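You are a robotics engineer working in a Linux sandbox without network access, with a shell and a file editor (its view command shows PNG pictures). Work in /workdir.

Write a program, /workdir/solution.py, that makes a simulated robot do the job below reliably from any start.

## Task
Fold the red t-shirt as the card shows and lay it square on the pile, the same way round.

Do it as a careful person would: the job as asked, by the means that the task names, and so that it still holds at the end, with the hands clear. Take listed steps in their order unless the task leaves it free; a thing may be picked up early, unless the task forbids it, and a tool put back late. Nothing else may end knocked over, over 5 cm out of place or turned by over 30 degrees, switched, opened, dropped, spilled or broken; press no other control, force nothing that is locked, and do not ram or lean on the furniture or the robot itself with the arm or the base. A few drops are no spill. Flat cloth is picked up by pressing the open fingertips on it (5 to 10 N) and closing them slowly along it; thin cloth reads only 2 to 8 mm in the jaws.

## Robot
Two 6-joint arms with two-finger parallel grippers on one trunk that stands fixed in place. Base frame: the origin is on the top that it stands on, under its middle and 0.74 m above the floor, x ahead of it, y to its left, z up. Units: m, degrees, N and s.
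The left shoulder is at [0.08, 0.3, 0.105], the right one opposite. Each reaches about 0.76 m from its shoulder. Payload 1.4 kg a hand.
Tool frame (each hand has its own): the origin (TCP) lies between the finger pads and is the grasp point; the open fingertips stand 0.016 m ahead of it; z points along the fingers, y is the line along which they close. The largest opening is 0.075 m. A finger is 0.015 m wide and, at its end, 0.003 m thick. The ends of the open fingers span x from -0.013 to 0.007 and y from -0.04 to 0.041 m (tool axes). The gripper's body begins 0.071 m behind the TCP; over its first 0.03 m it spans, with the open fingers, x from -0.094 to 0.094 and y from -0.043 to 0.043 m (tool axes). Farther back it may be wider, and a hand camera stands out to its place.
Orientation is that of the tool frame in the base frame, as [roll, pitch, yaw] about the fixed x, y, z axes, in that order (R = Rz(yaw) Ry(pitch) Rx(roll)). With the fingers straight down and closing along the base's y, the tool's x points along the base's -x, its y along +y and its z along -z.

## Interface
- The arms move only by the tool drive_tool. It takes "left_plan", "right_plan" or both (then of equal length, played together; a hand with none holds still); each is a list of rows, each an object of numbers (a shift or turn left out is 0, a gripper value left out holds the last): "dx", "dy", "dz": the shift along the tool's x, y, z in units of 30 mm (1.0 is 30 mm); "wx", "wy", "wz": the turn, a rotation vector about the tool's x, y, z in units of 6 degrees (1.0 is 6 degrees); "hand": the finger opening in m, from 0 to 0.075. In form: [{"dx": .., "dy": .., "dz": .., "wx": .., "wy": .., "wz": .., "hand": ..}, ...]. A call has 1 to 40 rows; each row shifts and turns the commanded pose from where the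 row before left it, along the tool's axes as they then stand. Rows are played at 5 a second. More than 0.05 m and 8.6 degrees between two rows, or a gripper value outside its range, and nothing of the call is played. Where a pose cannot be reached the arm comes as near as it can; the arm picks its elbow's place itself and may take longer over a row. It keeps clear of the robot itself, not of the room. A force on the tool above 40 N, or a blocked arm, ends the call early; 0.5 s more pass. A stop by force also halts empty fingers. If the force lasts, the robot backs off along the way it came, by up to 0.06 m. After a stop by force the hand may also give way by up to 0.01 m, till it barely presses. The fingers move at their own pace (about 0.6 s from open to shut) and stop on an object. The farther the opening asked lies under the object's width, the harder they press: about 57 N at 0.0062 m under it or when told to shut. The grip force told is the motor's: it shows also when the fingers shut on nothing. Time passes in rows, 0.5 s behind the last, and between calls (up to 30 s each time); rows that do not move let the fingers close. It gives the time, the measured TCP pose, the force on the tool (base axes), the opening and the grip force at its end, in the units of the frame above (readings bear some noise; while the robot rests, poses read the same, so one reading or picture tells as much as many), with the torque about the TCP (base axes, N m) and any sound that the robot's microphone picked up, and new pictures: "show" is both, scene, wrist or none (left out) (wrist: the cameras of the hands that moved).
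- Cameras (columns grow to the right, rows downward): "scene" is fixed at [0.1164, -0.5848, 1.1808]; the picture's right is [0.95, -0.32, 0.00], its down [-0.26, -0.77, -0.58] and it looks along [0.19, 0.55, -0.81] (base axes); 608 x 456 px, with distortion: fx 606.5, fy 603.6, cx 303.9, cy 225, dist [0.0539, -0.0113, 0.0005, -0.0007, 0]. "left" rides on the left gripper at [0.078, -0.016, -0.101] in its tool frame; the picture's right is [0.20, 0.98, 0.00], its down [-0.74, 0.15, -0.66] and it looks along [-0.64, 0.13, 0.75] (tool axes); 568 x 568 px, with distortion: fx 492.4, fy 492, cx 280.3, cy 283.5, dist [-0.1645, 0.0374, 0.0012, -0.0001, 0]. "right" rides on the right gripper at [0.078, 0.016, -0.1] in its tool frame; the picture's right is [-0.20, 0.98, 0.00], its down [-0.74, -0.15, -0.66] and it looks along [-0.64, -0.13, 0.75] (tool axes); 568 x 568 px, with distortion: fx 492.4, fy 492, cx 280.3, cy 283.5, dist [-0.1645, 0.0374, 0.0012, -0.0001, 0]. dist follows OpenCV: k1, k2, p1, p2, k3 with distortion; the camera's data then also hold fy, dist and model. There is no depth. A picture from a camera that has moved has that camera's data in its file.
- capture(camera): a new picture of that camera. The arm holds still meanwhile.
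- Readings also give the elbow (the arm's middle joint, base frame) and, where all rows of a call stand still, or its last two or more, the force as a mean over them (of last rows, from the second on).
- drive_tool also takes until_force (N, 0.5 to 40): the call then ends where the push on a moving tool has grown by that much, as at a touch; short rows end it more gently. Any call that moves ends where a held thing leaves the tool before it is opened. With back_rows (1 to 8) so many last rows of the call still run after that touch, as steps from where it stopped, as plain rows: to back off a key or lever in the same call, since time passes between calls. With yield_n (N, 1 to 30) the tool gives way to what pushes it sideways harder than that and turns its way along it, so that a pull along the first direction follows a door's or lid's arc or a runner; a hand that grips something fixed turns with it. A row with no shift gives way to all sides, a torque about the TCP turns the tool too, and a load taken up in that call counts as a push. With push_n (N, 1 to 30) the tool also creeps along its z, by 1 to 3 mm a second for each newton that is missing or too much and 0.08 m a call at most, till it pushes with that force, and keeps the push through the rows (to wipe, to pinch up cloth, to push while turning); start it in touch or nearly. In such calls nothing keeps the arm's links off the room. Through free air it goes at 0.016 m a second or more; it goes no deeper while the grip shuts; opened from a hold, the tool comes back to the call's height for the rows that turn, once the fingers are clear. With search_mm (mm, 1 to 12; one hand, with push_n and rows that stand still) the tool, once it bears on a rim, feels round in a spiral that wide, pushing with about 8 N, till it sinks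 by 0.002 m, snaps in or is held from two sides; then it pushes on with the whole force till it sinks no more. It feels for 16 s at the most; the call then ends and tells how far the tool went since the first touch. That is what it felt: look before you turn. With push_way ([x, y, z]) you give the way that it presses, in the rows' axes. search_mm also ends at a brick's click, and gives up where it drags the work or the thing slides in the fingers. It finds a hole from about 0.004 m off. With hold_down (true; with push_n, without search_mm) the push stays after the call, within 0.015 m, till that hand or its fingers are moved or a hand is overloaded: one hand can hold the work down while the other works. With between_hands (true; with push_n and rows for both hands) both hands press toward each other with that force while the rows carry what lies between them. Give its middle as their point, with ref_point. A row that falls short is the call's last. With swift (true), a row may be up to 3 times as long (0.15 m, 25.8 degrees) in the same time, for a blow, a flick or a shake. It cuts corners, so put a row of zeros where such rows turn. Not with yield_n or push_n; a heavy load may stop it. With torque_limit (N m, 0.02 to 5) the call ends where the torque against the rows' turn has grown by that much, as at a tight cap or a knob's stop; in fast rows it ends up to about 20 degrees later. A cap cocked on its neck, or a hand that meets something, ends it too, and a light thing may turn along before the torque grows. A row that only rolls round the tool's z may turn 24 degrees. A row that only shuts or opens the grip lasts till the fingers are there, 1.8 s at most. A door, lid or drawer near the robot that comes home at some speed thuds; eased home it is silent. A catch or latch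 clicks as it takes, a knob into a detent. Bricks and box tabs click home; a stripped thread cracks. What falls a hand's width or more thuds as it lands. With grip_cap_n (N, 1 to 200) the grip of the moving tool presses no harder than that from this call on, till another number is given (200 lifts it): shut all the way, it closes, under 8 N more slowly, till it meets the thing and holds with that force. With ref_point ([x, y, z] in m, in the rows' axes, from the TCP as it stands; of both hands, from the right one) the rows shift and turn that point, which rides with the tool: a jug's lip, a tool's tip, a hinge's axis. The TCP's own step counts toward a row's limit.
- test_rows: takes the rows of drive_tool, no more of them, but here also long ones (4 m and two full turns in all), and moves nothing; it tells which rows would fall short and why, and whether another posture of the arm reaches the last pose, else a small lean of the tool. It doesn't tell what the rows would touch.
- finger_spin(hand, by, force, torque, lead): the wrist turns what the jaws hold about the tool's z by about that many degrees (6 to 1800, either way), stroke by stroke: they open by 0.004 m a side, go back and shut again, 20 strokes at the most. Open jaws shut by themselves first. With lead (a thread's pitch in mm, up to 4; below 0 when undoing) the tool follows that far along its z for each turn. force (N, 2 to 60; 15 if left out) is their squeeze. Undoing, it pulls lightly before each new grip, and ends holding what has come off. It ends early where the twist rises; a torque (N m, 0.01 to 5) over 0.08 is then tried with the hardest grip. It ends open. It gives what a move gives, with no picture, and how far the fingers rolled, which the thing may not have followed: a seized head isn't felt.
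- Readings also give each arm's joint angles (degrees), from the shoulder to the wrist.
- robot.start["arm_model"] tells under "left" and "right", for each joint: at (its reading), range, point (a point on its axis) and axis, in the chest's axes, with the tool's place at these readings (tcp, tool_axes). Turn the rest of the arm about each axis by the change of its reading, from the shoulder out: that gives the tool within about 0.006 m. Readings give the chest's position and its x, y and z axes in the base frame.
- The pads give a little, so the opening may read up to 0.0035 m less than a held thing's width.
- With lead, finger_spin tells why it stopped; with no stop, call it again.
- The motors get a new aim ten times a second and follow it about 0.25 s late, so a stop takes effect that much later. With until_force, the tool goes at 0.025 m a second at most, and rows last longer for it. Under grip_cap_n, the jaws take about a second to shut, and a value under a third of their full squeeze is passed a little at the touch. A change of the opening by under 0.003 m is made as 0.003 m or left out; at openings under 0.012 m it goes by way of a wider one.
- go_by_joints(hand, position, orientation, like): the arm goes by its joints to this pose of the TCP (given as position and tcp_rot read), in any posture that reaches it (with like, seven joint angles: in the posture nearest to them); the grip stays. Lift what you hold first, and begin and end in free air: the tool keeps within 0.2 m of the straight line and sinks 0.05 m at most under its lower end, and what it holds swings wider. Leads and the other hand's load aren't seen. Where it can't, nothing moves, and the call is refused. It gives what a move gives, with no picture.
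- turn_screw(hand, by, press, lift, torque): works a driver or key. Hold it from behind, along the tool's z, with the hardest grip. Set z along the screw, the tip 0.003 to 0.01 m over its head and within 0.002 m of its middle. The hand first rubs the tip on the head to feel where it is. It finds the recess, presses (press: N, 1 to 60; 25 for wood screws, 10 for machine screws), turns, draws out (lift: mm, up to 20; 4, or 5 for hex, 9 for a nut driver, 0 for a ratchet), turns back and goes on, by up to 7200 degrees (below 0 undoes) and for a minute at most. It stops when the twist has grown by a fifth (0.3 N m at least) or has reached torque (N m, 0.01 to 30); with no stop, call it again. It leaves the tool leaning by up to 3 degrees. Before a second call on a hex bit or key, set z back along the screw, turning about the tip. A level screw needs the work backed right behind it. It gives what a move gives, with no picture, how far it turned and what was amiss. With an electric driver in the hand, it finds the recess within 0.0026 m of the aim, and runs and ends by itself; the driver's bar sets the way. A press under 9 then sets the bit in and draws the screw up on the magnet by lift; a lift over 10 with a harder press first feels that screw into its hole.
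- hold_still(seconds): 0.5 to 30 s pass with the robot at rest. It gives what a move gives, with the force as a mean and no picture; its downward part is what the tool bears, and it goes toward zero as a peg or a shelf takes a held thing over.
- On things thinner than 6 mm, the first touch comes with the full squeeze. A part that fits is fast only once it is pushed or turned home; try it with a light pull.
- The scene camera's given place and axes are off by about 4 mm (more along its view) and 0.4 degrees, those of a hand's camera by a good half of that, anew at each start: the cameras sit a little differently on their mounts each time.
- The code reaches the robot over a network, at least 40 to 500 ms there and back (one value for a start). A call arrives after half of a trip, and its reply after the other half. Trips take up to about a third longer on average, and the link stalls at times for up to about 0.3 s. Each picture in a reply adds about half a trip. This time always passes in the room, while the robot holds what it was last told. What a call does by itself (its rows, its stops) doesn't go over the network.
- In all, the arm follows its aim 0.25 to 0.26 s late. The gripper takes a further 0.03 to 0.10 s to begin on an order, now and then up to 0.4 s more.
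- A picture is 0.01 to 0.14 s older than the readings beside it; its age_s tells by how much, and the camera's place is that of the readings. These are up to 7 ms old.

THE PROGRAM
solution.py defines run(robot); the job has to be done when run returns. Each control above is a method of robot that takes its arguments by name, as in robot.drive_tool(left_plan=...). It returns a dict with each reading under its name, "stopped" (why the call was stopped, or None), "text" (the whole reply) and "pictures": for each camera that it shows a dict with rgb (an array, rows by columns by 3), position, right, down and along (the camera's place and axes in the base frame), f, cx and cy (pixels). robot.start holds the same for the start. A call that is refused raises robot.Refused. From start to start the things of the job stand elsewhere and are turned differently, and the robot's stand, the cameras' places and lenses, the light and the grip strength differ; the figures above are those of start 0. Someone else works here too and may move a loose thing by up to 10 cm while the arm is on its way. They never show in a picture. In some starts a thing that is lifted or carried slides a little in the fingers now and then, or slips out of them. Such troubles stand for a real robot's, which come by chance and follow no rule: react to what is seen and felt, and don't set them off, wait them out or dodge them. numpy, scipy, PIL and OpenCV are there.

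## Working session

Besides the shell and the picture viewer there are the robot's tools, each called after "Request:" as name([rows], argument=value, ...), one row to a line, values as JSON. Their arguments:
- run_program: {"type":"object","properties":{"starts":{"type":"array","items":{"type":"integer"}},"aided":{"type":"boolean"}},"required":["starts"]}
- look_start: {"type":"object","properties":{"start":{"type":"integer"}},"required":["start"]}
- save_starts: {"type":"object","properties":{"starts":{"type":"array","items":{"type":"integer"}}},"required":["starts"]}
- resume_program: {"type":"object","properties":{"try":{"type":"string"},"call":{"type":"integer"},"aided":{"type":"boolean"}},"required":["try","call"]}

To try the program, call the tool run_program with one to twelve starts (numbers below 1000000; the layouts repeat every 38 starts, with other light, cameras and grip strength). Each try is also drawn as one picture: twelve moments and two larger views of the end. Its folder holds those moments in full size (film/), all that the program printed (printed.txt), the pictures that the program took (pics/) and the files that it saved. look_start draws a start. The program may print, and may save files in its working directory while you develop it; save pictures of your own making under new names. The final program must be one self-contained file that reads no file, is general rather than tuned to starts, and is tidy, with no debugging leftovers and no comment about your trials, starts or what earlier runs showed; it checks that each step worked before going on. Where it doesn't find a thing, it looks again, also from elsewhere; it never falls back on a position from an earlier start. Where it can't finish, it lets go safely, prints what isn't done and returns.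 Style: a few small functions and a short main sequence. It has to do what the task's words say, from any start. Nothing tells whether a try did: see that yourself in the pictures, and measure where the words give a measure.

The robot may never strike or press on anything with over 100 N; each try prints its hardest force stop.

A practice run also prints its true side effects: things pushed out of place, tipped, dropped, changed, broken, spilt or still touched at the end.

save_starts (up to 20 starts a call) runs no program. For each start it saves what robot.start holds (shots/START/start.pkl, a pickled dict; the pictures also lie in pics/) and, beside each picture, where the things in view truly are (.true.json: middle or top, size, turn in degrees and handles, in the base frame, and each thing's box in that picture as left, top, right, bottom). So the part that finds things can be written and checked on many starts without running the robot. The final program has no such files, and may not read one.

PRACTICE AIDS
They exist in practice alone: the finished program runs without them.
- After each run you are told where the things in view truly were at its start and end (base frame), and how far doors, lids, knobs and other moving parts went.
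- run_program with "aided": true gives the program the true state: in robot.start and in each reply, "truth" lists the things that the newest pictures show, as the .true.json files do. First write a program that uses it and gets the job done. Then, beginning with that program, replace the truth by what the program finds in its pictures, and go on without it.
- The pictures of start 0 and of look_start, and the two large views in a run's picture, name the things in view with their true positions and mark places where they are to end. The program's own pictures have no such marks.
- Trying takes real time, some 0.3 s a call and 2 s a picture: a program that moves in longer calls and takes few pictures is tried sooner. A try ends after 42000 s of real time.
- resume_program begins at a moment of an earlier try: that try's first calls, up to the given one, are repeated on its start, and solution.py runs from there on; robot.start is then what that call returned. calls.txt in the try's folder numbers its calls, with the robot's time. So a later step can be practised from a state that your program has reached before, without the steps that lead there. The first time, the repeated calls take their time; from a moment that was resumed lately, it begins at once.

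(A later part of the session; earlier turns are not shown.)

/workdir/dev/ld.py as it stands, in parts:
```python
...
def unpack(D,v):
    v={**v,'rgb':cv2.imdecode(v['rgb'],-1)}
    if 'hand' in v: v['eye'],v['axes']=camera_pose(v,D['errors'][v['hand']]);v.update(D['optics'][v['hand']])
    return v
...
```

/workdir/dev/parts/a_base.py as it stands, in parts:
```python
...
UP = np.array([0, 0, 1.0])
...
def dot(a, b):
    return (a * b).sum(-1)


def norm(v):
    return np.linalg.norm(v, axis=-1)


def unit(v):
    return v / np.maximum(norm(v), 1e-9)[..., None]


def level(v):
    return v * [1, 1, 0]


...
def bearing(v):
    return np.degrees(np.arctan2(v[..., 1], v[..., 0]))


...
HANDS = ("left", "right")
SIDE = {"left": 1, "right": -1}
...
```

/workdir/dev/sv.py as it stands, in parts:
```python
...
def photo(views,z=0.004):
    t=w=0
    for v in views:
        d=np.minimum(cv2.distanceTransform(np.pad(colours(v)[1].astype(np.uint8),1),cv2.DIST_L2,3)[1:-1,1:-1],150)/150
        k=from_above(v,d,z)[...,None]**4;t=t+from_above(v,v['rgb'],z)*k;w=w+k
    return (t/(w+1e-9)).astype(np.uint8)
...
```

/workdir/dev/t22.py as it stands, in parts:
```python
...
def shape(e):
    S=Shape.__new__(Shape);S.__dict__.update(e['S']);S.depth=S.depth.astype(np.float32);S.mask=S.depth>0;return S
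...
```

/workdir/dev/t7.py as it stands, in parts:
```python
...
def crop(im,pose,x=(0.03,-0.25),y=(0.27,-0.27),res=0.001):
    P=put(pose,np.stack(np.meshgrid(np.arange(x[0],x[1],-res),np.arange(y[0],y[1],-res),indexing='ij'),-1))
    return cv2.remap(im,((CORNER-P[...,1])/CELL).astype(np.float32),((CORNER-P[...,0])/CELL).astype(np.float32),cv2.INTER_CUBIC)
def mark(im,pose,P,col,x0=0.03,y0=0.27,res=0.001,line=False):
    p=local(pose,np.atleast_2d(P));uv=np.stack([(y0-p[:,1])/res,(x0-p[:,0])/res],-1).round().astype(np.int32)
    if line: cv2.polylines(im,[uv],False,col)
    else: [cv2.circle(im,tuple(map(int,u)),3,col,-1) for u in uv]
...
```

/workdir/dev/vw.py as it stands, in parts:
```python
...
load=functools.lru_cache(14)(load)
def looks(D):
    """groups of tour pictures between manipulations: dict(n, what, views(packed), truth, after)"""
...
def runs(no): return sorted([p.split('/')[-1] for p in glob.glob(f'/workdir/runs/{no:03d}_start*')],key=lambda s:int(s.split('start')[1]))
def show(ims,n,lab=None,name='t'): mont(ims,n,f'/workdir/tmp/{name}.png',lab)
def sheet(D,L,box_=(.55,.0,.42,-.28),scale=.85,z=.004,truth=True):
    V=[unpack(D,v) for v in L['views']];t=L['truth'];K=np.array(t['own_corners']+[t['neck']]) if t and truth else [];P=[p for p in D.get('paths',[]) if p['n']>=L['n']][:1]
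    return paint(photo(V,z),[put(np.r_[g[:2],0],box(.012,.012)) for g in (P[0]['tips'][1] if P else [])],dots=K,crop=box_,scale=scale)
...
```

```bash
cd /workdir/dev; cat t43.py; python t43.py 36; ls ../runs | tail -15; cat ed.py
```

```text
from vw import *
for r in sum([runs(int(a)) for a in sys.argv[1:]],[]):
    D=load(r);log=D['log'];Ls=looks(D)
    for i,l in enumerate(log):
        if l['names'][:3]==['pinch','hang_and_lay','lay_by_hem']:
            j=next((j for j in range(i,len(log)) if log[j]['names'][0]=='let_go'),None)
            if not j or j-i>16: continue
            b=[L for L in Ls if L['n']<l['n']][-1];a=[L for L in Ls if L['n']>l['n']]
            if not a: continue
            K=np.array(b['truth']['own_corners']);K2=np.array(a[0]['truth']['own_corners']+[a[0]['truth']['neck']]);o=unit(level(np.cross(K[0]-K[1],UP)));o*=np.sign(dot(o,K[0]-np.array(b['truth']['centre'])))
            u=unit(level(K2[4]-K2[:2].mean(0)));s=''
            for h in HANDS:
                p,R=log[i-1]['tips'][h];q,Q=log[j-1]['tips'][h];t=Q@R.T@o
                s+=' | bite %2d tab up %3d z%2d o%2d'%(1e3*dot(K[0]-p,o),np.degrees(np.arctan2(t[2],dot(t,u))),q[2]*1e3,0)
            print(r[1:3],r[9:],'L %.3f'%norm(K2[4]-K2[:2].mean(0)),s)
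36 152 L 0.409  | bite 19 tab up -18 z 7 o 0 | bite 12 tab up  34 z 7 o 0
36 153 L 0.412  | bite 10 tab up -18 z11 o 0 | bite 10 tab up  25 z10 o 0
36 157 L 0.392  | bite 13 tab up -21 z14 o 0 | bite 20 tab up  27 z 8 o 0
36 157 L 0.269  | bite -42 tab up 161 z11 o 0 | bite 23 tab up -166 z11 o 0
36 158 L 0.415  | bite  7 tab up -19 z 9 o 0 | bite -1 tab up  28 z 7 o 0
36 163 L 0.369  | bite -3 tab up -21 z 8 o 0 | bite  0 tab up  27 z11 o 0
36 163 L 0.356  | bite 10 tab up 158 z 9 o 0 | bite 17 tab up -151 z 9 o 0
36 165 L 0.410  | bite  0 tab up -32 z 5 o 0 | bite  2 tab up  19 z 9 o 0
36 171 L 0.366  | bite 23 tab up -15 z12 o 0 | bite 18 tab up  26 z 8 o 0
36 180 L 0.377  | bite 12 tab up -18 z 8 o 0 | bite 13 tab up  25 z10 o 0
36 182 L 0.362  | bite  7 tab up -18 z 6 o 0 | bite 19 tab up  22 z11 o 0
36 186 L 0.376  | bite 22 tab up -39 z11 o 0 | bite 18 tab up  28 z11 o 0
035_start148
035_start151
036_start152
036_start153
036_start156
036_start157
036_start158
036_start163
036_start165
036_start171
036_start172
036_start180
036_start182
036_start186
928_start96
def sub(f,*pairs):
    f='/workdir/dev/'+f;s=open(f).read()
    for a,b in zip(pairs[::2],pairs[1::2]):
        assert a in s,(f,a[:60]);s=s.replace(a,b)
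    open(f,'w').write(s)
def between(f,a,b,new):
    f='/workdir/dev/'+f;s=open(f).read();i=s.index(a);j=s.index(b,i) if b else len(s);open(f,'w').write(s[:i]+new+s[j:])
```

```bash
cd /workdir/dev; cat t29.py; cat t40.py; cat t42.py; cat fk4.py; cat all4.sh; cat x_half.py x_short.py
```

```text
from vw import *
no=int(sys.argv[1]);ims=[];lab=[];n=int(sys.argv[2])
for a in sys.argv[3:]:
    s=int(a.split(':')[0]);D=load(f'{no:03d}_start{s}');Ls=looks(D)
    ks=list(map(int,a.split(':')[1].split(','))) if ':' in a else range(1,len(Ls))
    for i in ks:
        ims.append(sheet(D,Ls[i],box_=(.6,-.02,.44,-.3),scale=.72));lab.append('%d/%d %s'%(s,i,Ls[i]['after'][:8]))
show(ims,n,lab)
# scene frames between two looks: run start:look ...
from vw import *
no=int(sys.argv[1]);n=int(sys.argv[2]);ims=[];lab=[]
for a in sys.argv[3:]:
    s,k=map(int,a.split(':'));D=load(f'{no:03d}_start{s}');Ls=looks(D);a,b=Ls[k]['n'],Ls[k+1]['n'] if k+1<len(Ls) else 1e9
    F=[l for l in D['log'] if a<=l['n']<b and 'scene' in l['pics']][:n]
    ims+=[scene(D,l,300,vec(.36,.08,.14),.33) for l in F];lab+=['%d #%d'%(s,l['n']) for l in F];ims+=[ims[0]*0]*(n-len(F));lab+=['']*(n-len(F))
show(ims,n,lab)
# zoom on hem: run n start:looks
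from vw import *
no=int(sys.argv[1]);ims=[];lab=[]
for a in sys.argv[3:]:
    s=int(a.split(':')[0]);D=load(f'{no:03d}_start{s}');Ls=looks(D)
    for i in map(int,a.split(':')[1].split(',')):
        L=Ls[i];V=[unpack(D,v) for v in L['views']];t=L['truth'];K=np.array(t['own_corners']+[t['neck']]);h=K[:2].mean(0);g=np.r_[((h+K[4])/2)[:2],bearing(K[4]-h)]
        im=crop(photo(V,.005,12),g,(.24,-.24),(.2,-.2),.0011);im=np.clip((im.astype(float)-30)*1.5,0,255).astype(np.uint8);m=lambda P,c:mark(im,g,P,c,.24,.2,.0011)
        m(K[:2],(0,255,0));m(K[4],(255,0,255))
        for p in [p for p in D.get('paths',[]) if p['n']>=L['n']][:1]: m(p['tips'][1],(255,255,0))
        ims.append(im);lab.append('%d/%d L%.3f'%(s,i,norm(K[4]-h)))
show(ims,int(sys.argv[2]),lab)
# dry run of the parts with ideal silhouettes: python3 fk4.py layouts...
exec(open("/workdir/dev/ld.py").read())
import fake as F0,os
from t1 import cardpts
S={};G=globals()
def poly_mask(P):
    m=np.zeros(CELLS.shape[:2],np.uint8);cv2.fillPoly(m,[((CORNER-np.asarray(P)[:,1::-1])/CELL).round().astype(np.int32)],1);return m>0
def votes(views,test,z):
    m=poly_mask(S['poly'] if test is is_red else put(S['pile'],PILE_OUTLINE))
    if test is is_red and S.get('up'): c=np.mean(S['poly'],0);m&=norm(level(CELLS-c))>.025
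    return 3.*m,3.*~m
def collar_marks(pile,pose): return -abs(wrap(pose[2]-S['pile'][2]))
def calibrate(arms): return [],[]
def true_init(s,views,pairs,home):
    n=S['n'];t=troom.LY[n];X,Y=CELLS[...,0],CELLS[...,1];off=((X-Y)/2**.5>troom.ED[n][1]) if n in troom.ED else (X<-.05)|(X>.66)
    o=t['wash basket'] if 'wash basket' in t else None;basket=poly_mask(put(o['centre'][:2]+[o['yaw']],box(*o['size'][:2]))) if o else off&False
    card=card_heights(cardpts(n));robot=(np.hypot(X,Y)<.05)|((X<.1)&(np.abs(np.abs(Y)-.3)<.1))
    s.free=~off&~basket&(card==0)&~robot;s.fixed=np.maximum(card,LOW_THING*basket);s.from_card=-depth_in(card>0);s.pile,s.home=S['pile'],None;s.keep_off(s.pile);S['room']=s
Room.__init__=true_init
HALF=np.array(NECK[3:]+[(-.11,.24),(-.192,.195),(-.185,BODY),(-.42,BODY)]);TEE=np.r_[HALF,HALF[:0:-1]*[1,-1]]
def hook(name,f):
    g=G[name]
    def w(*a,**k): r=g(*a,**k);f(r,a);S['polys'].append(S['poly']);return r
    G[name]=w
def frame_of(r): return np.r_[r.mean(0)[:2],bearing(r[0]-r[1])-90]
def s1(r,a): S['poly']=put(frame_of(r),[(.28,.155),(.1,.155),(0,.22),(0,-.22),(.1,-.155),(.28,-.155)])
def s2(r,a): T=TEE.copy();T[T[:,0]<-.4,0]=-S['L'];S['poly']=put(shifted(frame_of(r),S['L']-BITE),T);S['up']=S['flip'];S['txt']+=' L%.2f'%S['L']
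_fl=flat_lay
def flat_lay(*a): l=_fl(*a);S['L']=norm(level(l[0]-l[-1]))[0]+BITE;return l
def s3(r,a): S['poly']=put(a[1].strips[a[-1]][1],sided(HALF_FOLDED,a[-1]));S['up']=not S['up']
def s4(r,a): S['poly']=put(shifted(r,-.22),box(.44,.19))
def s5(r,a): S['late']=1;S['poly']=put(r,box(.22,.18))
def s6(r,a):
    e=S['end']
    if S['what']=='slide': S['poly']=put(e,box(.22,.18))
    else:
        S['pile']=e
        if S['what']=='push': S['poly']=put(e,box(.22,.18))
        else: S['txt']+='T%.2f'%norm((e-S['room'].home)[:2])
def s7(r,a): S['poly']=put(S['pile'],box(.22,.18));S['up']=True;S['txt']+='F'
for k,f in zip('lay_by_corners lay_by_hem lay_over fold_second_side fold_hem slide turn_over'.split(),(s1,s2,s3,s4,s5,s6,s7)): hook(k,f)
def _pl(name):
    g=G['plan_'+name]
    def w(*a): r=g(*a);S['end']=r[1];S['what']=name;return r
    G['plan_'+name]=w;return w
SLIDE_PACKET=(find_packet,_pl('slide'),*SLIDE_PACKET[2:]);TOW_PILE=(find_pile,_pl('tow'),*TOW_PILE[2:]);PUSH_STACK=(find_stack,_pl('push'),*PUSH_STACK[2:])
def pat_smooth(*a): pass
_so=spread_out
def spread_out(*a): S['what']='';return _so(*a)
ATTEMPTS=1
def tighten(arms,path,k,lag): w=norm(path.tips[4,0]-path.tips[4,1])+.016;arms.go(path.step(k,width=w));return w
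_press=press_on
def press_on(arms,shirt,path,*a): S['txt']+=' %d'%path.cost.sum();os.environ.get('V') and path.cost.sum()>30 and print(path.hands,path.cost.round(),path.tips[[1,-3]].round(2).tolist(),[(joints_for(h,path.tips[1,i],path.axes[1,i])[0].round(),own_gap(balls(h,joints_for(h,path.tips[1,i],path.axes[1,i])[0])).round(3)) for i,h in enumerate(path.hands)]);_press(arms,shirt,path,*a)
Arms.holds=lambda s,h:s.reply[h+'_opening']<.001
class Fake(F0.Fake):
    def drive_tool(s,left_plan=None,right_plan=None,swift=False,show='none'):
        P={h+'_plan':p for h,p in zip(HANDS,(left_plan,right_plan)) if p};f=sys._getframe(3);f=f.f_back if f.f_code.co_name=='travel' else f;tag=f.f_code.co_name+'<'+f.f_back.f_code.co_name
        for i in range(len(list(P.values())[0])):
            r=F0.Fake.drive_tool(s,**{k:p[i:i+1] for k,p in P.items()},swift=swift,show=show);s.t-=.7
            if 'room' in S:
                B={h:balls(h,s_q(s,h)) for h in HANDS};worse=lambda k,d:d<-.004 and S['bad'].__setitem__(k,min(d,S['bad'].get(k,0)))
                w='%d:%s%s'%(len(S['polys']),f.f_code.co_name[:5],'H'*(show=='wrist' and f.f_code.co_name=='press_on') or (f.f_locals.get('first','')))
                worse('ARMS'+w,gap(*B.values()));worse('LIM'+w,-.01*('LIMIT' in r['text']))
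                for h in HANDS:
                    not S.get('late') and S['polys'] and f.f_code.co_name!='slide' and S.get('what')!='tow' and worse('TIP'+h[0]+w,S['room'].distance(s.p[h][0]+s.p[h][1]@TIP)-.026);worse('ROOM'+h[0]+w,S['room'].clearance(B[h]));worse('SELF'+h[0]+w,own_gap(B[h]))
                    if f.f_code.co_name in('park','tour') or w[-1]=='H': worse('LOW'+h[0]+w,(s.p[h][0]+s.p[h][1]@TIP)[2]-.08)
        s.t+=.7;s.calls=getattr(s,'calls',0)+1;return {**r,'text':''}
def s_q(s,h): p,R=s.p[h];return joints_for(h,p+R@TIP,R)[0]
ims=[];lab=[]
for a in sys.argv[1:]:
    n=int(a.rstrip('f'));t=troom.LY[n];b=t['folded blue t-shirt'];r=t['red t-shirt'];S.clear();g=np.r_[r['centre'][:2],bearing(np.array(r['neck'])-r['centre'])]
    S.update(n=n,flip=a[-1]=='f',pile=np.r_[b['centre'][:2],b['yaw']+90],txt='',bad={},polys=[],poly=put(g,[(.12,.01),(.11,.03),(.06,.05),(0,.09),(-.06,.08),(-.11,.045),(-.085,.02),(-.085,-.04),(-.03,-.085),(0,-.08),(.02,-.11),(.05,-.08),(.06,-.03),(.12,-.02)]))
    R=Fake(n);c=time.process_time();print('==',a,end=' ');run(R);print('   t %.0f calls %d cpu %.0f'%(R.t,R.calls,time.process_time()-c),S['txt'],*['%s %d'%(k,v*1e3) for k,v in S['bad'].items()],sep=' | ')
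    room=S['room'];im=np.dstack([90*room.free+40]*3).astype(np.uint8);im[...,2]=np.clip(im[...,2]+room.fixed*600,0,255)
    ims.append(paint(im,[np.r_[p,p[:1]] for p in S['polys']],crop=(.75,-.02,.7,-.3) if S['pile'][1]>0 else (.75,-.02,.3,-.7),scale=.7));lab.append(a)
mont(ims,5,'/workdir/tmp/t%s.png'%os.environ.get('K',''),lab)
export OMP_NUM_THREADS=1 OPENBLAS_NUM_THREADS=1
(K=2 python3 fk4.py ${1:-0 1 2 3 5 7 8 13 14 15 16 17 18 22 23 24 27 29 30 32 36 37} > /tmp/a.txt 2>&1 &  python3 fk4.py ${2:-4 9 20 33 28 6 31 10 25 12 19 21 11f 26f 34f} > /tmp/b.txt 2>&1; wait); cat /tmp/a.txt /tmp/b.txt | sed 's/The shirt is folded and lies on the pile.//; s/t [0-9]* calls [0-9]* cpu [0-9]* |//; s/aside //' | paste - - | tr -s ' \t' ' ' | cut -c1-220
def lay_over(arms, room, shirt, hem, collar, side):
    inward = toward(np.array([collar[2] + 180, hem[2]]))[::side]
    edge = np.array([shirt.edge(*line) for line in zip(first_grips(hem, collar, side), inward)])
    grips = edge + np.array([[0.02], [0.052]])[::side] * inward
    yaw = np.array([collar[2], hem[2]])[::side]
    hang_and_lay(arms, room, shirt, grips, yaw, put(room.strips[side][1], laying_sideways(side)),(0.036, .045)[::side])
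def run(robot):
    try:
        arms,room=_setup(robot,'023_start87');room.strips={side: strip_place(room, side) for side in (1, -1)}
        shirt=survey(arms,room);hem,collar=flat_frames(shirt);side=-1;collar=shirt.fit(NECK,collar,(.012,.03,10))[0]
        lay_over(arms,room,shirt,hem,collar,side);shirt=survey(arms,room);half_frames(shirt,side)
    except Exception: _tb.print_exc(limit=-3, file=_sys.stdout)
    finally: save()
def run(robot):
    s=start_no();arms=Arms(robot);R=arms.robot.r
    def st(t): print(t,[np.round(arms.read(h)-arms.q[h],1).tolist() for h in HANDS])
    def raw(rows,**k):
        arms.reply=R.drive_tool(left_plan=rows,**k);print([l[:200] for l in arms.reply['text'].split('\n') if 'reach' in l or 'command' in l],arms.reply['stopped'],np.round(arms.read('left'),1))
    try:
        arms.park();st('park')
        if s==0:
            arms.go(Step({'left':np.array([0,0,80,80,0,0.])}));st('there')
            raw([{'wy':1}]*3);raw([{'wy':0}]);raw([{'wy':-1}]*3);raw([{'wy':-1}]*3);raw([{'wy':0}])
        if s==1:
            arms.go(Step({'left':np.array([0,0,80,80,0,0.])}));st('there')
            raw([{'wy':-1}]*3);raw([{'wy':0}]);raw([{'wy':1}]*3)
        if s==2:
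            q=np.array([3,-20,145,37,-4,-34.]);tip,ax=chain('left',q)[:2]
            arms.go(Step({'left':(tip+.1*UP,ax)},0.0));arms.go(Step({'left':(tip+.02*UP,ax)}));st('there')
            raw([{'hand':.02},{'dz':-.3}])
        if s==3:
            raw([{'wy':1,'dx':.3}])
            for h in HANDS:
                tip,ax=chain(h,arms.q[h])[:2];like=np.insert(arms.q[h]*[-SIDE[h],1,1,1,SIDE[h],-SIDE[h]]+[0,0,0,0,90,0],2,0)
                t=arms.reply['time_s'];arms.reply=R.go_by_joints(hand=h,position=(tip-ax@TIP).tolist(),orientation=Rotation.from_matrix(ax).as_euler('xyz',degrees=True).tolist(),like=like.tolist());arms.sent[h]=tip,ax
                print(arms.reply['time_s']-t,[l[:200] for l in arms.reply['text'].split('\n') if l.split(':')[0] not in _KNOWN]);st('joints')
            arms.go(Step({h:mirrored(h,TABLE_VIEWS)[0] for h in HANDS}));st('view');arms.park();st('park')
    except Exception: _tb.print_exc(limit=-3, file=_sys.stdout)
```

```bash
cd /workdir/dev; cat vw.py; ls ../runs | cut -c1-3 | sort | uniq -c | tail -14 | paste -s; cat > t49.py <<'E'
# hem lays: bite, toe angle (positive: inner finger nearer the side), taut span, resulting length
from vw import *
for r in sum([runs(int(a)) for a in sys.argv[1:]],[]):
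    try: D=load(r);log=D['log'];Ls=looks(D)
    except Exception as e: continue
    for i,l in enumerate(log):
        if l['names'][:3]==['pinch','hang_and_lay','lay_by_hem'] and log[i-1]['names'][0]=='press_on':
            j=next((j for j in range(i,len(log)) if log[j]['names'][0]=='let_go'),None)
            if not j or j-i>16: continue
            b=[L for L in Ls if L['n']<l['n']][-1];a=[L for L in Ls if L['n']>l['n']]
            if not a or not b['truth'] or not a[0]['truth']: continue
            K=np.array(b['truth']['own_corners']);K2=np.array(a[0]['truth']['own_corners']+[a[0]['truth']['neck']])
            P=np.array([log[i-1]['tips'][h][0] for h in HANDS]);w=unit(level(P[0]-P[1]));o=np.cross(w,UP);o*=np.sign(dot(o,P[0]-np.array(b['truth']['centre'])))
            u=unit(level(K2[4]-K2[:2].mean(0)));s='';toe=0
            for h in HANDS:
                p,R=log[i-1]['tips'][h];q,Q=log[j-1]['tips'][h];t=Q@R.T@o;y=R[:,1]*-np.sign(dot(R[:,1],o));a_=np.degrees(np.arctan2(dot(y,w*SIDE[h]),dot(y,-o)));toe+=a_
                k=K[:2][norm(K[:2]-p).argmin()]
                s+=' | bite %3d side %3d toe %3d tab %4d'%(1e3*dot(k-p,o),1e3*dot(k-p,w*SIDE[h]),a_,np.degrees(np.arctan2(t[2],dot(t,u))))
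            print(r[1:3],'%3s'%r[9:],'L %.3f'%norm(K2[4]-K2[:2].mean(0)),'W %.3f'%norm(K2[0]-K2[1]),'toe %3d'%toe,s)
E
python t49.py 30 31 32 33 34 35 36 | sort -k4 -n
```

```text
from ld import *
from util import project
from t7 import crop,mark
import functools
load=functools.lru_cache(14)(load)
def looks(D):
    """groups of tour pictures between manipulations: dict(n, what, views(packed), truth, after)"""
    out=[];last='start'
    for l in D['log']:
        if l['names'][0]=='tour':
            if 'calibrate' in l['names'] or 'find_pile' in l['names']: continue
            if not out or out[-1]['closed']: out.append(dict(n=l['n'],after=last,views=[],closed=False,truth=None))
            out[-1]['views']+=[v for c,v in l['pics'].items() if c in HANDS]
            for t in l['truth'] or []:
                if t.get('name','').startswith('red'): out[-1]['truth']=t
        elif 'tour' not in l['names']:
            if out: out[-1]['closed']=True
            for k in ('lay_by_corners','lay_by_hem','lay_over','fold_second_side','fold_hem','slide','turn_over','pat','take_off'):
                if k in l['names']: last=k.replace('lay_by_','').replace('fold_','')
    return out
def top(D,L,z=.004,box_=(.62,.0,.48,-.3),scale=.8,paths=True):
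    V=[unpack(D,v) for v in L['views']];P=[p for p in D.get('paths',[]) if p['n']>=L['n']][:1]
    return paint(photo(V,z),[P[0]['tips'][1:-2,i] for i in range(len(P[0]['hands']))] if P and paths else [],P[0]['tips'][1] if P and paths else [],crop=box_,scale=scale)
def scene(D,l,size=300,centre=None,half=.36):
    v=unpack(D,l['pics']['scene']);c=vec(.33,.08,.12) if centre is None else centre
    u=project(v,c);r=v['f']*half/((c-v['position'])@v['along'])
    M=np.array([[2*r/size,0,u[0]-r],[0,2*r/size,u[1]-r]]);return cv2.warpAffine(v['rgb'],M,(size,size),flags=cv2.INTER_CUBIC|cv2.WARP_INVERSE_MAP)
def runs(no): return sorted([p.split('/')[-1] for p in glob.glob(f'/workdir/runs/{no:03d}_start*')],key=lambda s:int(s.split('start')[1]))
def show(ims,n,lab=None,name='t'): mont(ims,n,f'/workdir/tmp/{name}.png',lab)
def sheet(D,L,box_=(.55,.0,.42,-.28),scale=.85,z=.004,truth=True):
    V=[unpack(D,v) for v in L['views']];t=L['truth'];K=np.array(t['own_corners']+[t['neck']]) if t and truth else [];P=[p for p in D.get('paths',[]) if p['n']>=L['n']][:1]
    return paint(photo(V,z),[put(np.r_[g[:2],0],box(.012,.012)) for g in (P[0]['tips'][1] if P else [])],dots=K,crop=box_,scale=scale)
def table(no,rows,n=4,**k):
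    ims=[];lab=[]
    for s,ks in rows:
        D=load(f'{no:03d}_start{s}');L=looks(D)
        for i in ks: ims.append(sheet(D,L[i],**k));lab.append('%d %d %s'%(s,i,L[i]['after']))
    show(ims,n,lab)
def near(D,L,half=.17,z=.012,ang=None,res=.001):
    V=[unpack(D,v) for v in L['views']];t=L['truth'];K=np.array(t['own_corners']+[t['neck']]);c=np.array(t['centre']);g=np.r_[c[:2],bearing(K[4]-c) if ang is None else ang]
    z=z+(.042 if c[2]>.04 else 0);im=crop(photo(V,z),g,(half,-half),(half*.88,-half*.88),res);m=lambda P,c,**k:mark(im,g,P,c,half,half*.88,res,**k)
    m(K[:2],(0,255,0));m(K[2:4],(0,0,255));m(K[4],(255,0,255));C=np.array(t['corners']);m(np.r_[C,C[:1]],(255,255,255),line=True)
    for p in [p for p in D.get('paths',[]) if p['n']>=L['n']][:1]: m(p['tips'][1],(255,255,0))
    s=sorted([norm(C[1]-C[0]),norm(C[2]-C[1])]);cv2.putText(im,'%dx%d h%d'%(s[1]*1e3,s[0]*1e3,t['top_z']*1e3),(4,im.shape[0]-6),0,.55,(0,0,0),2);return im
def room_of(D,n):
    r=Room.__new__(Room);r.__dict__.update(D['room']);b=troom.LY[n%38]['folded blue t-shirt'];r.pile=np.r_[b["centre"][:2],wrap(b["yaw"]+90)];r.free=depth_in(depth_in(r.free|(np.abs(local(r.pile,CELLS)[...,:2])<(.135,.115)).all(-1))>-.02)>.02;r.keep_off(r.pile);return r
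      4 024	      1 025	      1 026	      4 027	      1 028	      1 029	      1 030	      1 031	      1 032	      1 033	      1 034	     12 035	     12 036	      1 928
35 133 L 0.184 W 0.208 toe  15  | bite -242 side  11 toe  13 tab  -15 | bite -244 side  27 toe   1 tab  -23
35 133 L 0.184 W 0.301 toe   0  | bite -313 side  36 toe  14 tab   16 | bite -269 side -33 toe -14 tab  -32
36 157 L 0.269 W 0.120 toe   0  | bite -19 side -93 toe  14 tab  167 | bite   8 side -59 toe -14 tab -160
35 114 L 0.288 W 0.216 toe  30  | bite -286 side -89 toe  14 tab   49 | bite -260 side  71 toe  15 tab  -38
35 120 L 0.312 W 0.252 toe   0  | bite -131 side -186 toe  14 tab   35 | bite -131 side -79 toe -14 tab  -72
35 114 L 0.342 W 0.194 toe -14  | bite -290 side -119 toe   0 tab   35 | bite -188 side  46 toe -14 tab  -19
35 130 L 0.353 W 0.304 toe   0  | bite  22 side  19 toe -15 tab  -15 | bite  17 side  19 toe  14 tab   30
36 163 L 0.356 W 0.283 toe   0  | bite  10 side  13 toe   1 tab  158 | bite  17 side   6 toe   0 tab -152
36 182 L 0.362 W 0.297 toe  14  | bite   7 side   8 toe  -1 tab  -19 | bite  20 side  26 toe  15 tab   21
35 134 L 0.365 W 0.288 toe   0  | bite  17 side  11 toe -14 tab   22 | bite  15 side  28 toe  14 tab   31
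36 171 L 0.366 W 0.313 toe   0  | bite  23 side  24 toe -14 tab  -15 | bite  18 side  21 toe  14 tab   26
36 163 L 0.369 W 0.288 toe   0  | bite  -4 side  25 toe   0 tab  -20 | bite   0 side  32 toe   0 tab   28
36 186 L 0.376 W 0.289 toe  15  | bite  22 side  22 toe  15 tab  -39 | bite  18 side   6 toe   0 tab   28
36 180 L 0.377 W 0.303 toe   0  | bite  11 side  31 toe -15 tab  -18 | bite  13 side  12 toe  15 tab   25
32  87 L 0.385 W 0.269 toe   0  | bite  17 side  22 toe -20 tab -158 | bite  11 side -27 toe  20 tab -177
35 148 L 0.391 W 0.297 toe   0  | bite  22 side  27 toe   0 tab  -18 | bite  14 side  20 toe   0 tab   25
32  87 L 0.392 W 0.276 toe -14  | bite  23 side  14 toe -18 tab  175 | bite   8 side  -7 toe   4 tab  171
36 157 L 0.392 W 0.288 toe   0  | bite  13 side   0 toe -11 tab  -22 | bite  20 side  21 toe  11 tab   28
32  87 L 0.393 W 0.281 toe   0  | bite  23 side  19 toe  -1 tab  177 | bite   4 side -10 toe   1 tab  170
35 127 L 0.405 W 0.285 toe -15  | bite  -2 side  16 toe -14 tab  -17 | bite   0 side  22 toe   0 tab   27
35 151 L 0.408 W 0.301 toe  15  | bite  12 side  20 toe   0 tab  -29 | bite  17 side  26 toe  15 tab   24
36 152 L 0.409 W 0.302 toe   0  | bite  20 side  29 toe   1 tab  -17 | bite  11 side  26 toe  -1 tab   33
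36 165 L 0.410 W 0.298 toe   0  | bite   0 side  23 toe   1 tab  -32 | bite   2 side  10 toe  -1 tab   20
35 117 L 0.411 W 0.296 toe -14  | bite  11 side  28 toe -14 tab  -17 | bite  10 side  32 toe   0 tab   28
36 153 L 0.412 W 0.300 toe  14  | bite  10 side  29 toe   0 tab  -18 | bite  10 side  23 toe  15 tab   25
36 158 L 0.415 W 0.310 toe -14  | bite   7 side   8 toe -14 tab  -19 | bite  -3 side  39 toe   0 tab   27
```

```bash
cd /workdir/dev; python t29.py 36 7 171:0,1,2,3,4,5,6,7,8,9 172:0,1,2,3,4,5 2>&1 | tail -3; python - <<'E'
from vw import *
for r in runs(36):
    D=load(r);print(r[9:],[L['after'][:4] for L in looks(D)])
E
```

```text
152 ['star', 'slid', 'corn', 'corn', 'hem', 'lay_', 'lay_', 'seco', 'hem', 'hem', 'hem', 'slid', 'slid', 'turn', 'turn', 'slid', 'slid']
153 ['slid', 'corn', 'hem', 'lay_', 'lay_', 'seco', 'hem', 'slid', 'slid', 'turn', 'turn', 'slid', 'slid', 'slid']
156 ['star', 'corn', 'corn', 'corn', 'corn', 'corn', 'corn', 'corn', 'corn', 'corn', 'corn', 'corn', 'corn', 'corn', 'corn', 'corn', 'corn', 'corn', 'corn', 'corn', 'corn', 'corn', 'corn', 'corn', 'corn', 'corn', 'corn', 'corn', 'corn', 'corn', 'corn', 'corn', 'corn', 'corn', 'corn', 'corn', 'corn', 'corn', 'corn', 'corn', 'corn', 'corn', 'corn', 'corn', 'corn', 'corn', 'corn', 'corn', 'corn', 'corn', 'corn', 'corn', 'corn', 'corn', 'corn', 'corn', 'corn', 'corn', 'corn', 'corn', 'corn', 'corn', 'corn', 'corn', 'corn']
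157 ['slid', 'corn', 'hem', 'lay_', 'lay_', 'lay_', 'corn', 'hem', 'hem', 'hem', 'lay_']
158 ['slid', 'corn', 'hem', 'lay_', 'lay_', 'seco', 'hem', 'slid', 'slid', 'turn', 'turn', 'slid', 'slid']
163 ['star', 'corn', 'hem', 'hem', 'lay_', 'seco', 'hem', 'slid', 'slid', 'slid', 'slid', 'slid', 'slid', 'slid', 'slid', 'slid']
165 ['star', 'corn', 'corn', 'corn', 'hem']
171 ['star', 'slid', 'corn', 'hem', 'lay_', 'lay_', 'lay_', 'corn', 'corn', 'corn', 'corn', 'corn', 'corn', 'corn', 'corn', 'corn']
172 ['star', 'corn', 'corn', 'corn', 'corn', 'corn', 'corn', 'corn', 'corn', 'corn']
180 ['star', 'slid', 'corn', 'hem', 'lay_', 'lay_', 'lay_', 'lay_', 'seco', 'hem', 'slid', 'slid', 'turn']
182 ['star', 'slid', 'corn', 'hem', 'lay_', 'lay_', 'lay_', 'lay_', 'corn', 'corn', 'corn', 'corn', 'corn', 'corn', 'lay_']
186 ['star', 'corn', 'hem', 'lay_', 'seco', 'hem', 'slid', 'slid', 'turn', 'turn', 'slid', 'slid', 'slid', 'slid', 'slid', 'slid', 'slid', 'slid']
```

View /workdir/tmp/t.png

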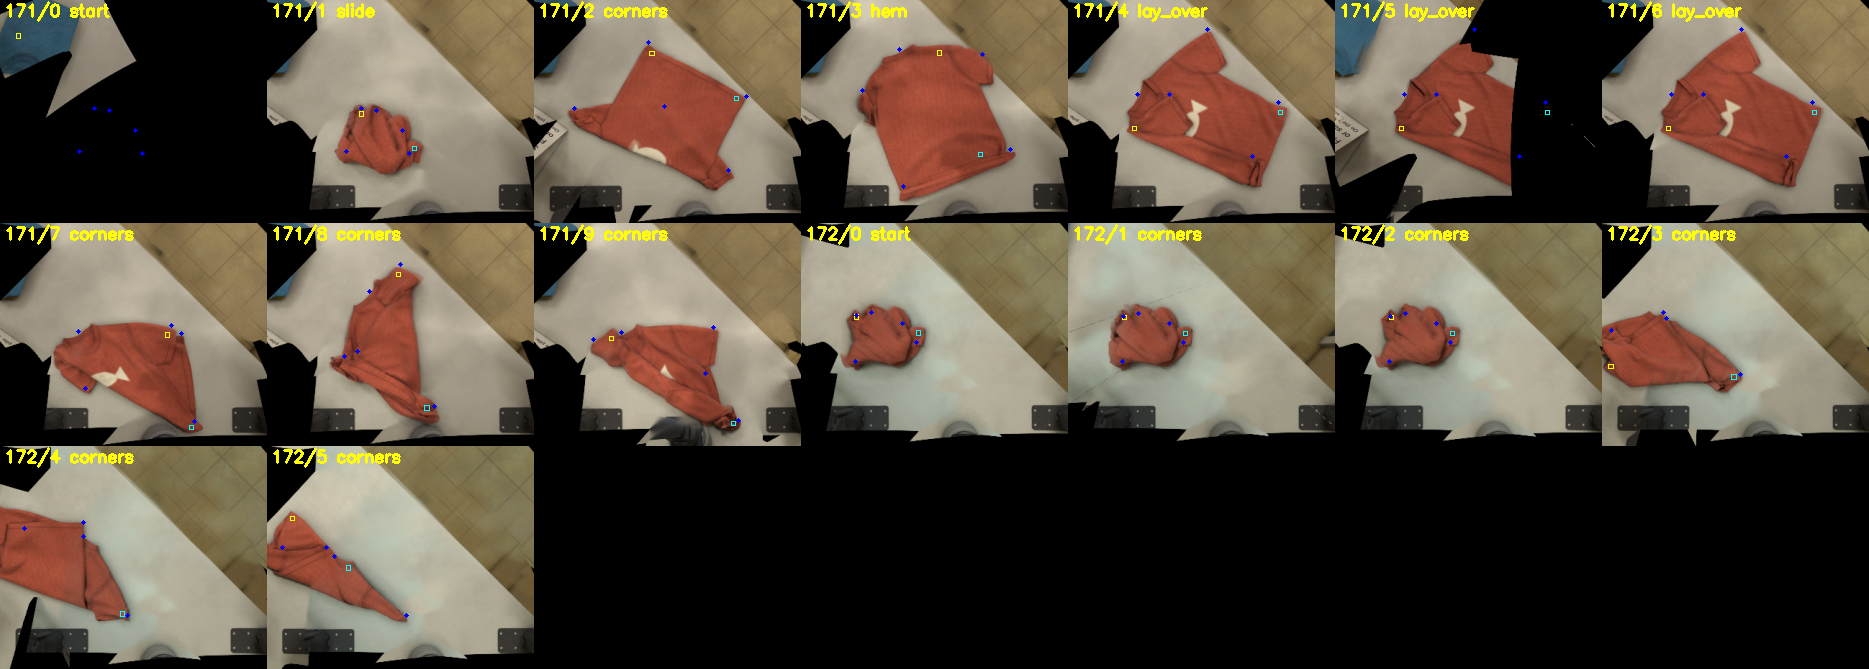

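```bash
cd /workdir/dev; cat > t50.py <<'E'
# first corner grasp: zoomed start with true cuffs (red), hem (green), grips (cyan, with finger line) and the result
from vw import *
ims=[];lab=[]
for a in sys.argv[2:]:
    no,s=map(int,a.split(':'));D=load(f'{no:03d}_start{s}');Ls=looks(D);log=D['log']
    I=[i for i,l in enumerate(log) if l['names'][:3]==['pinch','hang_and_lay','lay_by_corners']]
    if not I: continue
    i=I[0];L=[L for L in Ls if L['n']<log[i]['n']][-1];A=[L for L in Ls if L['n']>log[i]['n']][0]
    V=[unpack(D,v) for v in L['views']];t=L['truth'];K=np.array(t['own_corners']+[t['neck']]);c=np.array(t['centre']);g=np.r_[c[:2],bearing(K[4]-c)];h=.15;res=.001
    im=crop(photo(V,.015),g,(h,-h),(h,-h),res);im=np.clip((im.astype(float)-20)*1.4,0,255).astype(np.uint8);m=lambda P,c,**k:mark(im,g,P,c,h,h,res,**k)
    m(K[:2],(0,255,0));m(K[2:4],(0,0,255));m(K[4],(255,0,255))
    for hand in HANDS:
        p,R=log[i-1]['tips'][hand];m(np.array([p-.0225*R[:,1],p+.0225*R[:,1]]),(255,255,0),line=True)
    ims+=[im,cv2.resize(sheet(D,A,box_=(.65,-.05,.45,-.25)),im.shape[1::-1])];lab+=['%s o%.1f %.1f'%(a,0,0),'']
show(ims,int(sys.argv[1]),[l.split(' o')[0] for l in lab])
E
python t50.py 6 36:152 36:153 36:157 36:158 36:163 36:165 36:171 36:172 36:180 36:182 36:186 35:114 35:117 35:120 35:133; grep -h -A14 'path pinch' ../runs/036_start172/notes.txt | head -30 | cut -c1-200
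```

```text
    path pinch [0, 1, 0, 1, 1, 1, 0, 0, 0, 0, 1, 4, 3] spins [0, 165] cpu 39 rss 531
#60 press_on<pinch<hang_and_lay t=159 real=4 rows=12S l[338, 290, 89] e[-1, 1, -1] F[-2, 0, -1] o0.0451 r[295, 115, 88] e[-1, -1, -2] F[-4, -6, -2] o0.0451
    strayed<press_on 0.12700000405311584
#61 press_on<pinch<hang_and_lay t=161 real=8 rows=5 l[341, 288, 5] e[1, 0, 5] F[0, 0, 1] o0.0451 r[295, 116, 0] e[0, 0, 0] F[0, -1, 1] o0.0451 stopped in row 5 (right hand): the force on the tool pass
=== FAILED stopped in row 5 (right hand): the force on the tool passed its limit at 40 N (the readings are from after the stop); the commanded pose is now the measured one
#62 put_down<succeeds<run t=163 real=12 rows=5 l[340, 287, 89] e[-1, 0, -1] F[0, 1, -2] o0.0409 r[297, 116, 92] e[0, 0, 1] F[-4, -4, -1] o0.0409
#63 park<put_down<succeeds t=166 real=4 rows=12S l[240, 301, 197] e[1, 0, 1] F[1, 0, -1] o0.0749 r[243, -295, 204] e[-1, 0, 1] F[0, 1, 2] o0.0749
#64 anchor left
#65 anchor right
=== ATTEMPT at min 5
#66 tour<close_views<take_off_pile t=172 real=2 rows=11S l[464, 546, 271] e[-1, -2, -4] F[-3, -3, -3] o0.0749
#67 tour<close_views<take_off_pile t=173 real=1 rows=3S l[482, 460, 271] e[-1, -1, 1] F[-1, -2, -2] o0.0749
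#68 tour<close_views<take_off_pile t=177 real=3 rows=14S l[386, 521, 236] e[-1, -1, -1] F[3, 2, 3] o0.0749
#69 park<tour<close_views t=179 real=1 rows=6S l[238, 301, 194] e[-1, 0, -2] F[0, 1, 1] o0.0749
#70 tour<wide_views<find t=182 real=3 rows=10S l[373, 258, 334] e[0, -1, -4] F[-1, -3, -3] o0.0749
--
    path pinch [0, 1, 0, 1, 1, 1, 0, 0, 0, 0, 2, 4, 3] spins [0, 165] cpu 77 rss 583
#149 press_on<pinch<hang_and_lay t=369 real=5 rows=12S l[339, 288, 86] e[1, 3, -4] F[-2, 1, 0] o0.0451 r[293, 115, 87] e[-2, 0, -3] F[-1, -2, 0] o0.0451
    strayed<press_on 0.10899999737739563
#150 press_on<pinch<hang_and_lay t=371 real=18 rows=5 l[339, 286, 4] e[1, 1, 4] F[0, 2, 15] o0.0448 r[295, 114, 1] e[0, -2, 1] F[1, 1, 14] o0.0451
#151 pinch<hang_and_lay<lay_by_corners t=377 real=149 rows=3 l[340, 284, 21] e[2, -1, 1] F[0, 1, -2] o0.0032 r[295, 114, 16] e[0, -1, -4] F[-2, -1, -1] o0.0038
#152 carry<hang_and_lay<lay_by_corners t=381 real=77 rows=13 l[608, 243, 416] e[2, 2, -4] F[-5, 1, -7] o0.0028 r[543, 80, 412] e[3, 0, -8] F[-5, -4, -5] o0.0038
#153 tighten<hang_and_lay<lay_by_corners t=382 real=23 rows=1 l[612, 255, 414] e[1, 1, -6] F[-2, -1, -2] o0.0028 r[539, 68, 410] e[4, 0, -10] F[4, 4, 4] o0.0038
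#154 tighten<hang_and_lay<lay_by_corners t=383 real=25 rows=1 l[619, 267, 413] e[3, 2, -7] F[-6, -1, -5] o0.0028 r[532, 55, 414] e[2, -1, -6] F[5, 3, 3] o0.0038
#155 tighten<hang_and_lay<lay_by_corners t=384 real=19 rows=1 l[622, 278, 413] e[1, 1, -7] F[-4, 0, -5] o0.0028 r[528, 43, 412] e[3, -2, -8] F[3, 2, 4] o0.0038
#156 tighten<hang_and_lay<lay_by_corners t=385 real=20 rows=1 l[627, 290, 414] e[1, 2, -6] F[1, 0, -1] o0.0028 r[522, 32, 413] e[2, -1, -7] F[4, 3, 3] o0.0038
#157 tighten<hang_and_lay<lay_by_corners t=386 real=15 rows=1 l[633, 301, 413] e[2, 2, -7] F[-5, -1, -6] o0.0028 r[518, 20, 413] e[2, -1, -7] F[3, 2, 2] o0.0038
#158 tighten<hang_and_lay<lay_by_corners t=387 real=16 rows=1 l[637, 313, 413] e[2, 2, -7] F[-4, -1, -5] o0.0028 r[512, 9, 414] e[2, -1, -6] F[3, 2, 3] o0.0038
#159 tighten<hang_and_lay<lay_by_corners t=388 real=16 rows=1 l[642, 323, 413] e[2, 1, -7] F[-6, -2, -6] o0.0028 r[508, -3, 413] e[2, -1, -7] F[1, 1, 2] o0.0038
#160 tighten<hang_and_lay<lay_by_corners t=389 real=21 rows=1 l[648, 334, 415] e[3, 0, -5] F[2, -1, 2] o0.0028 r[502, -14, 414] e[1, 0, -6] F[3, 2, 2] o0.0038
```

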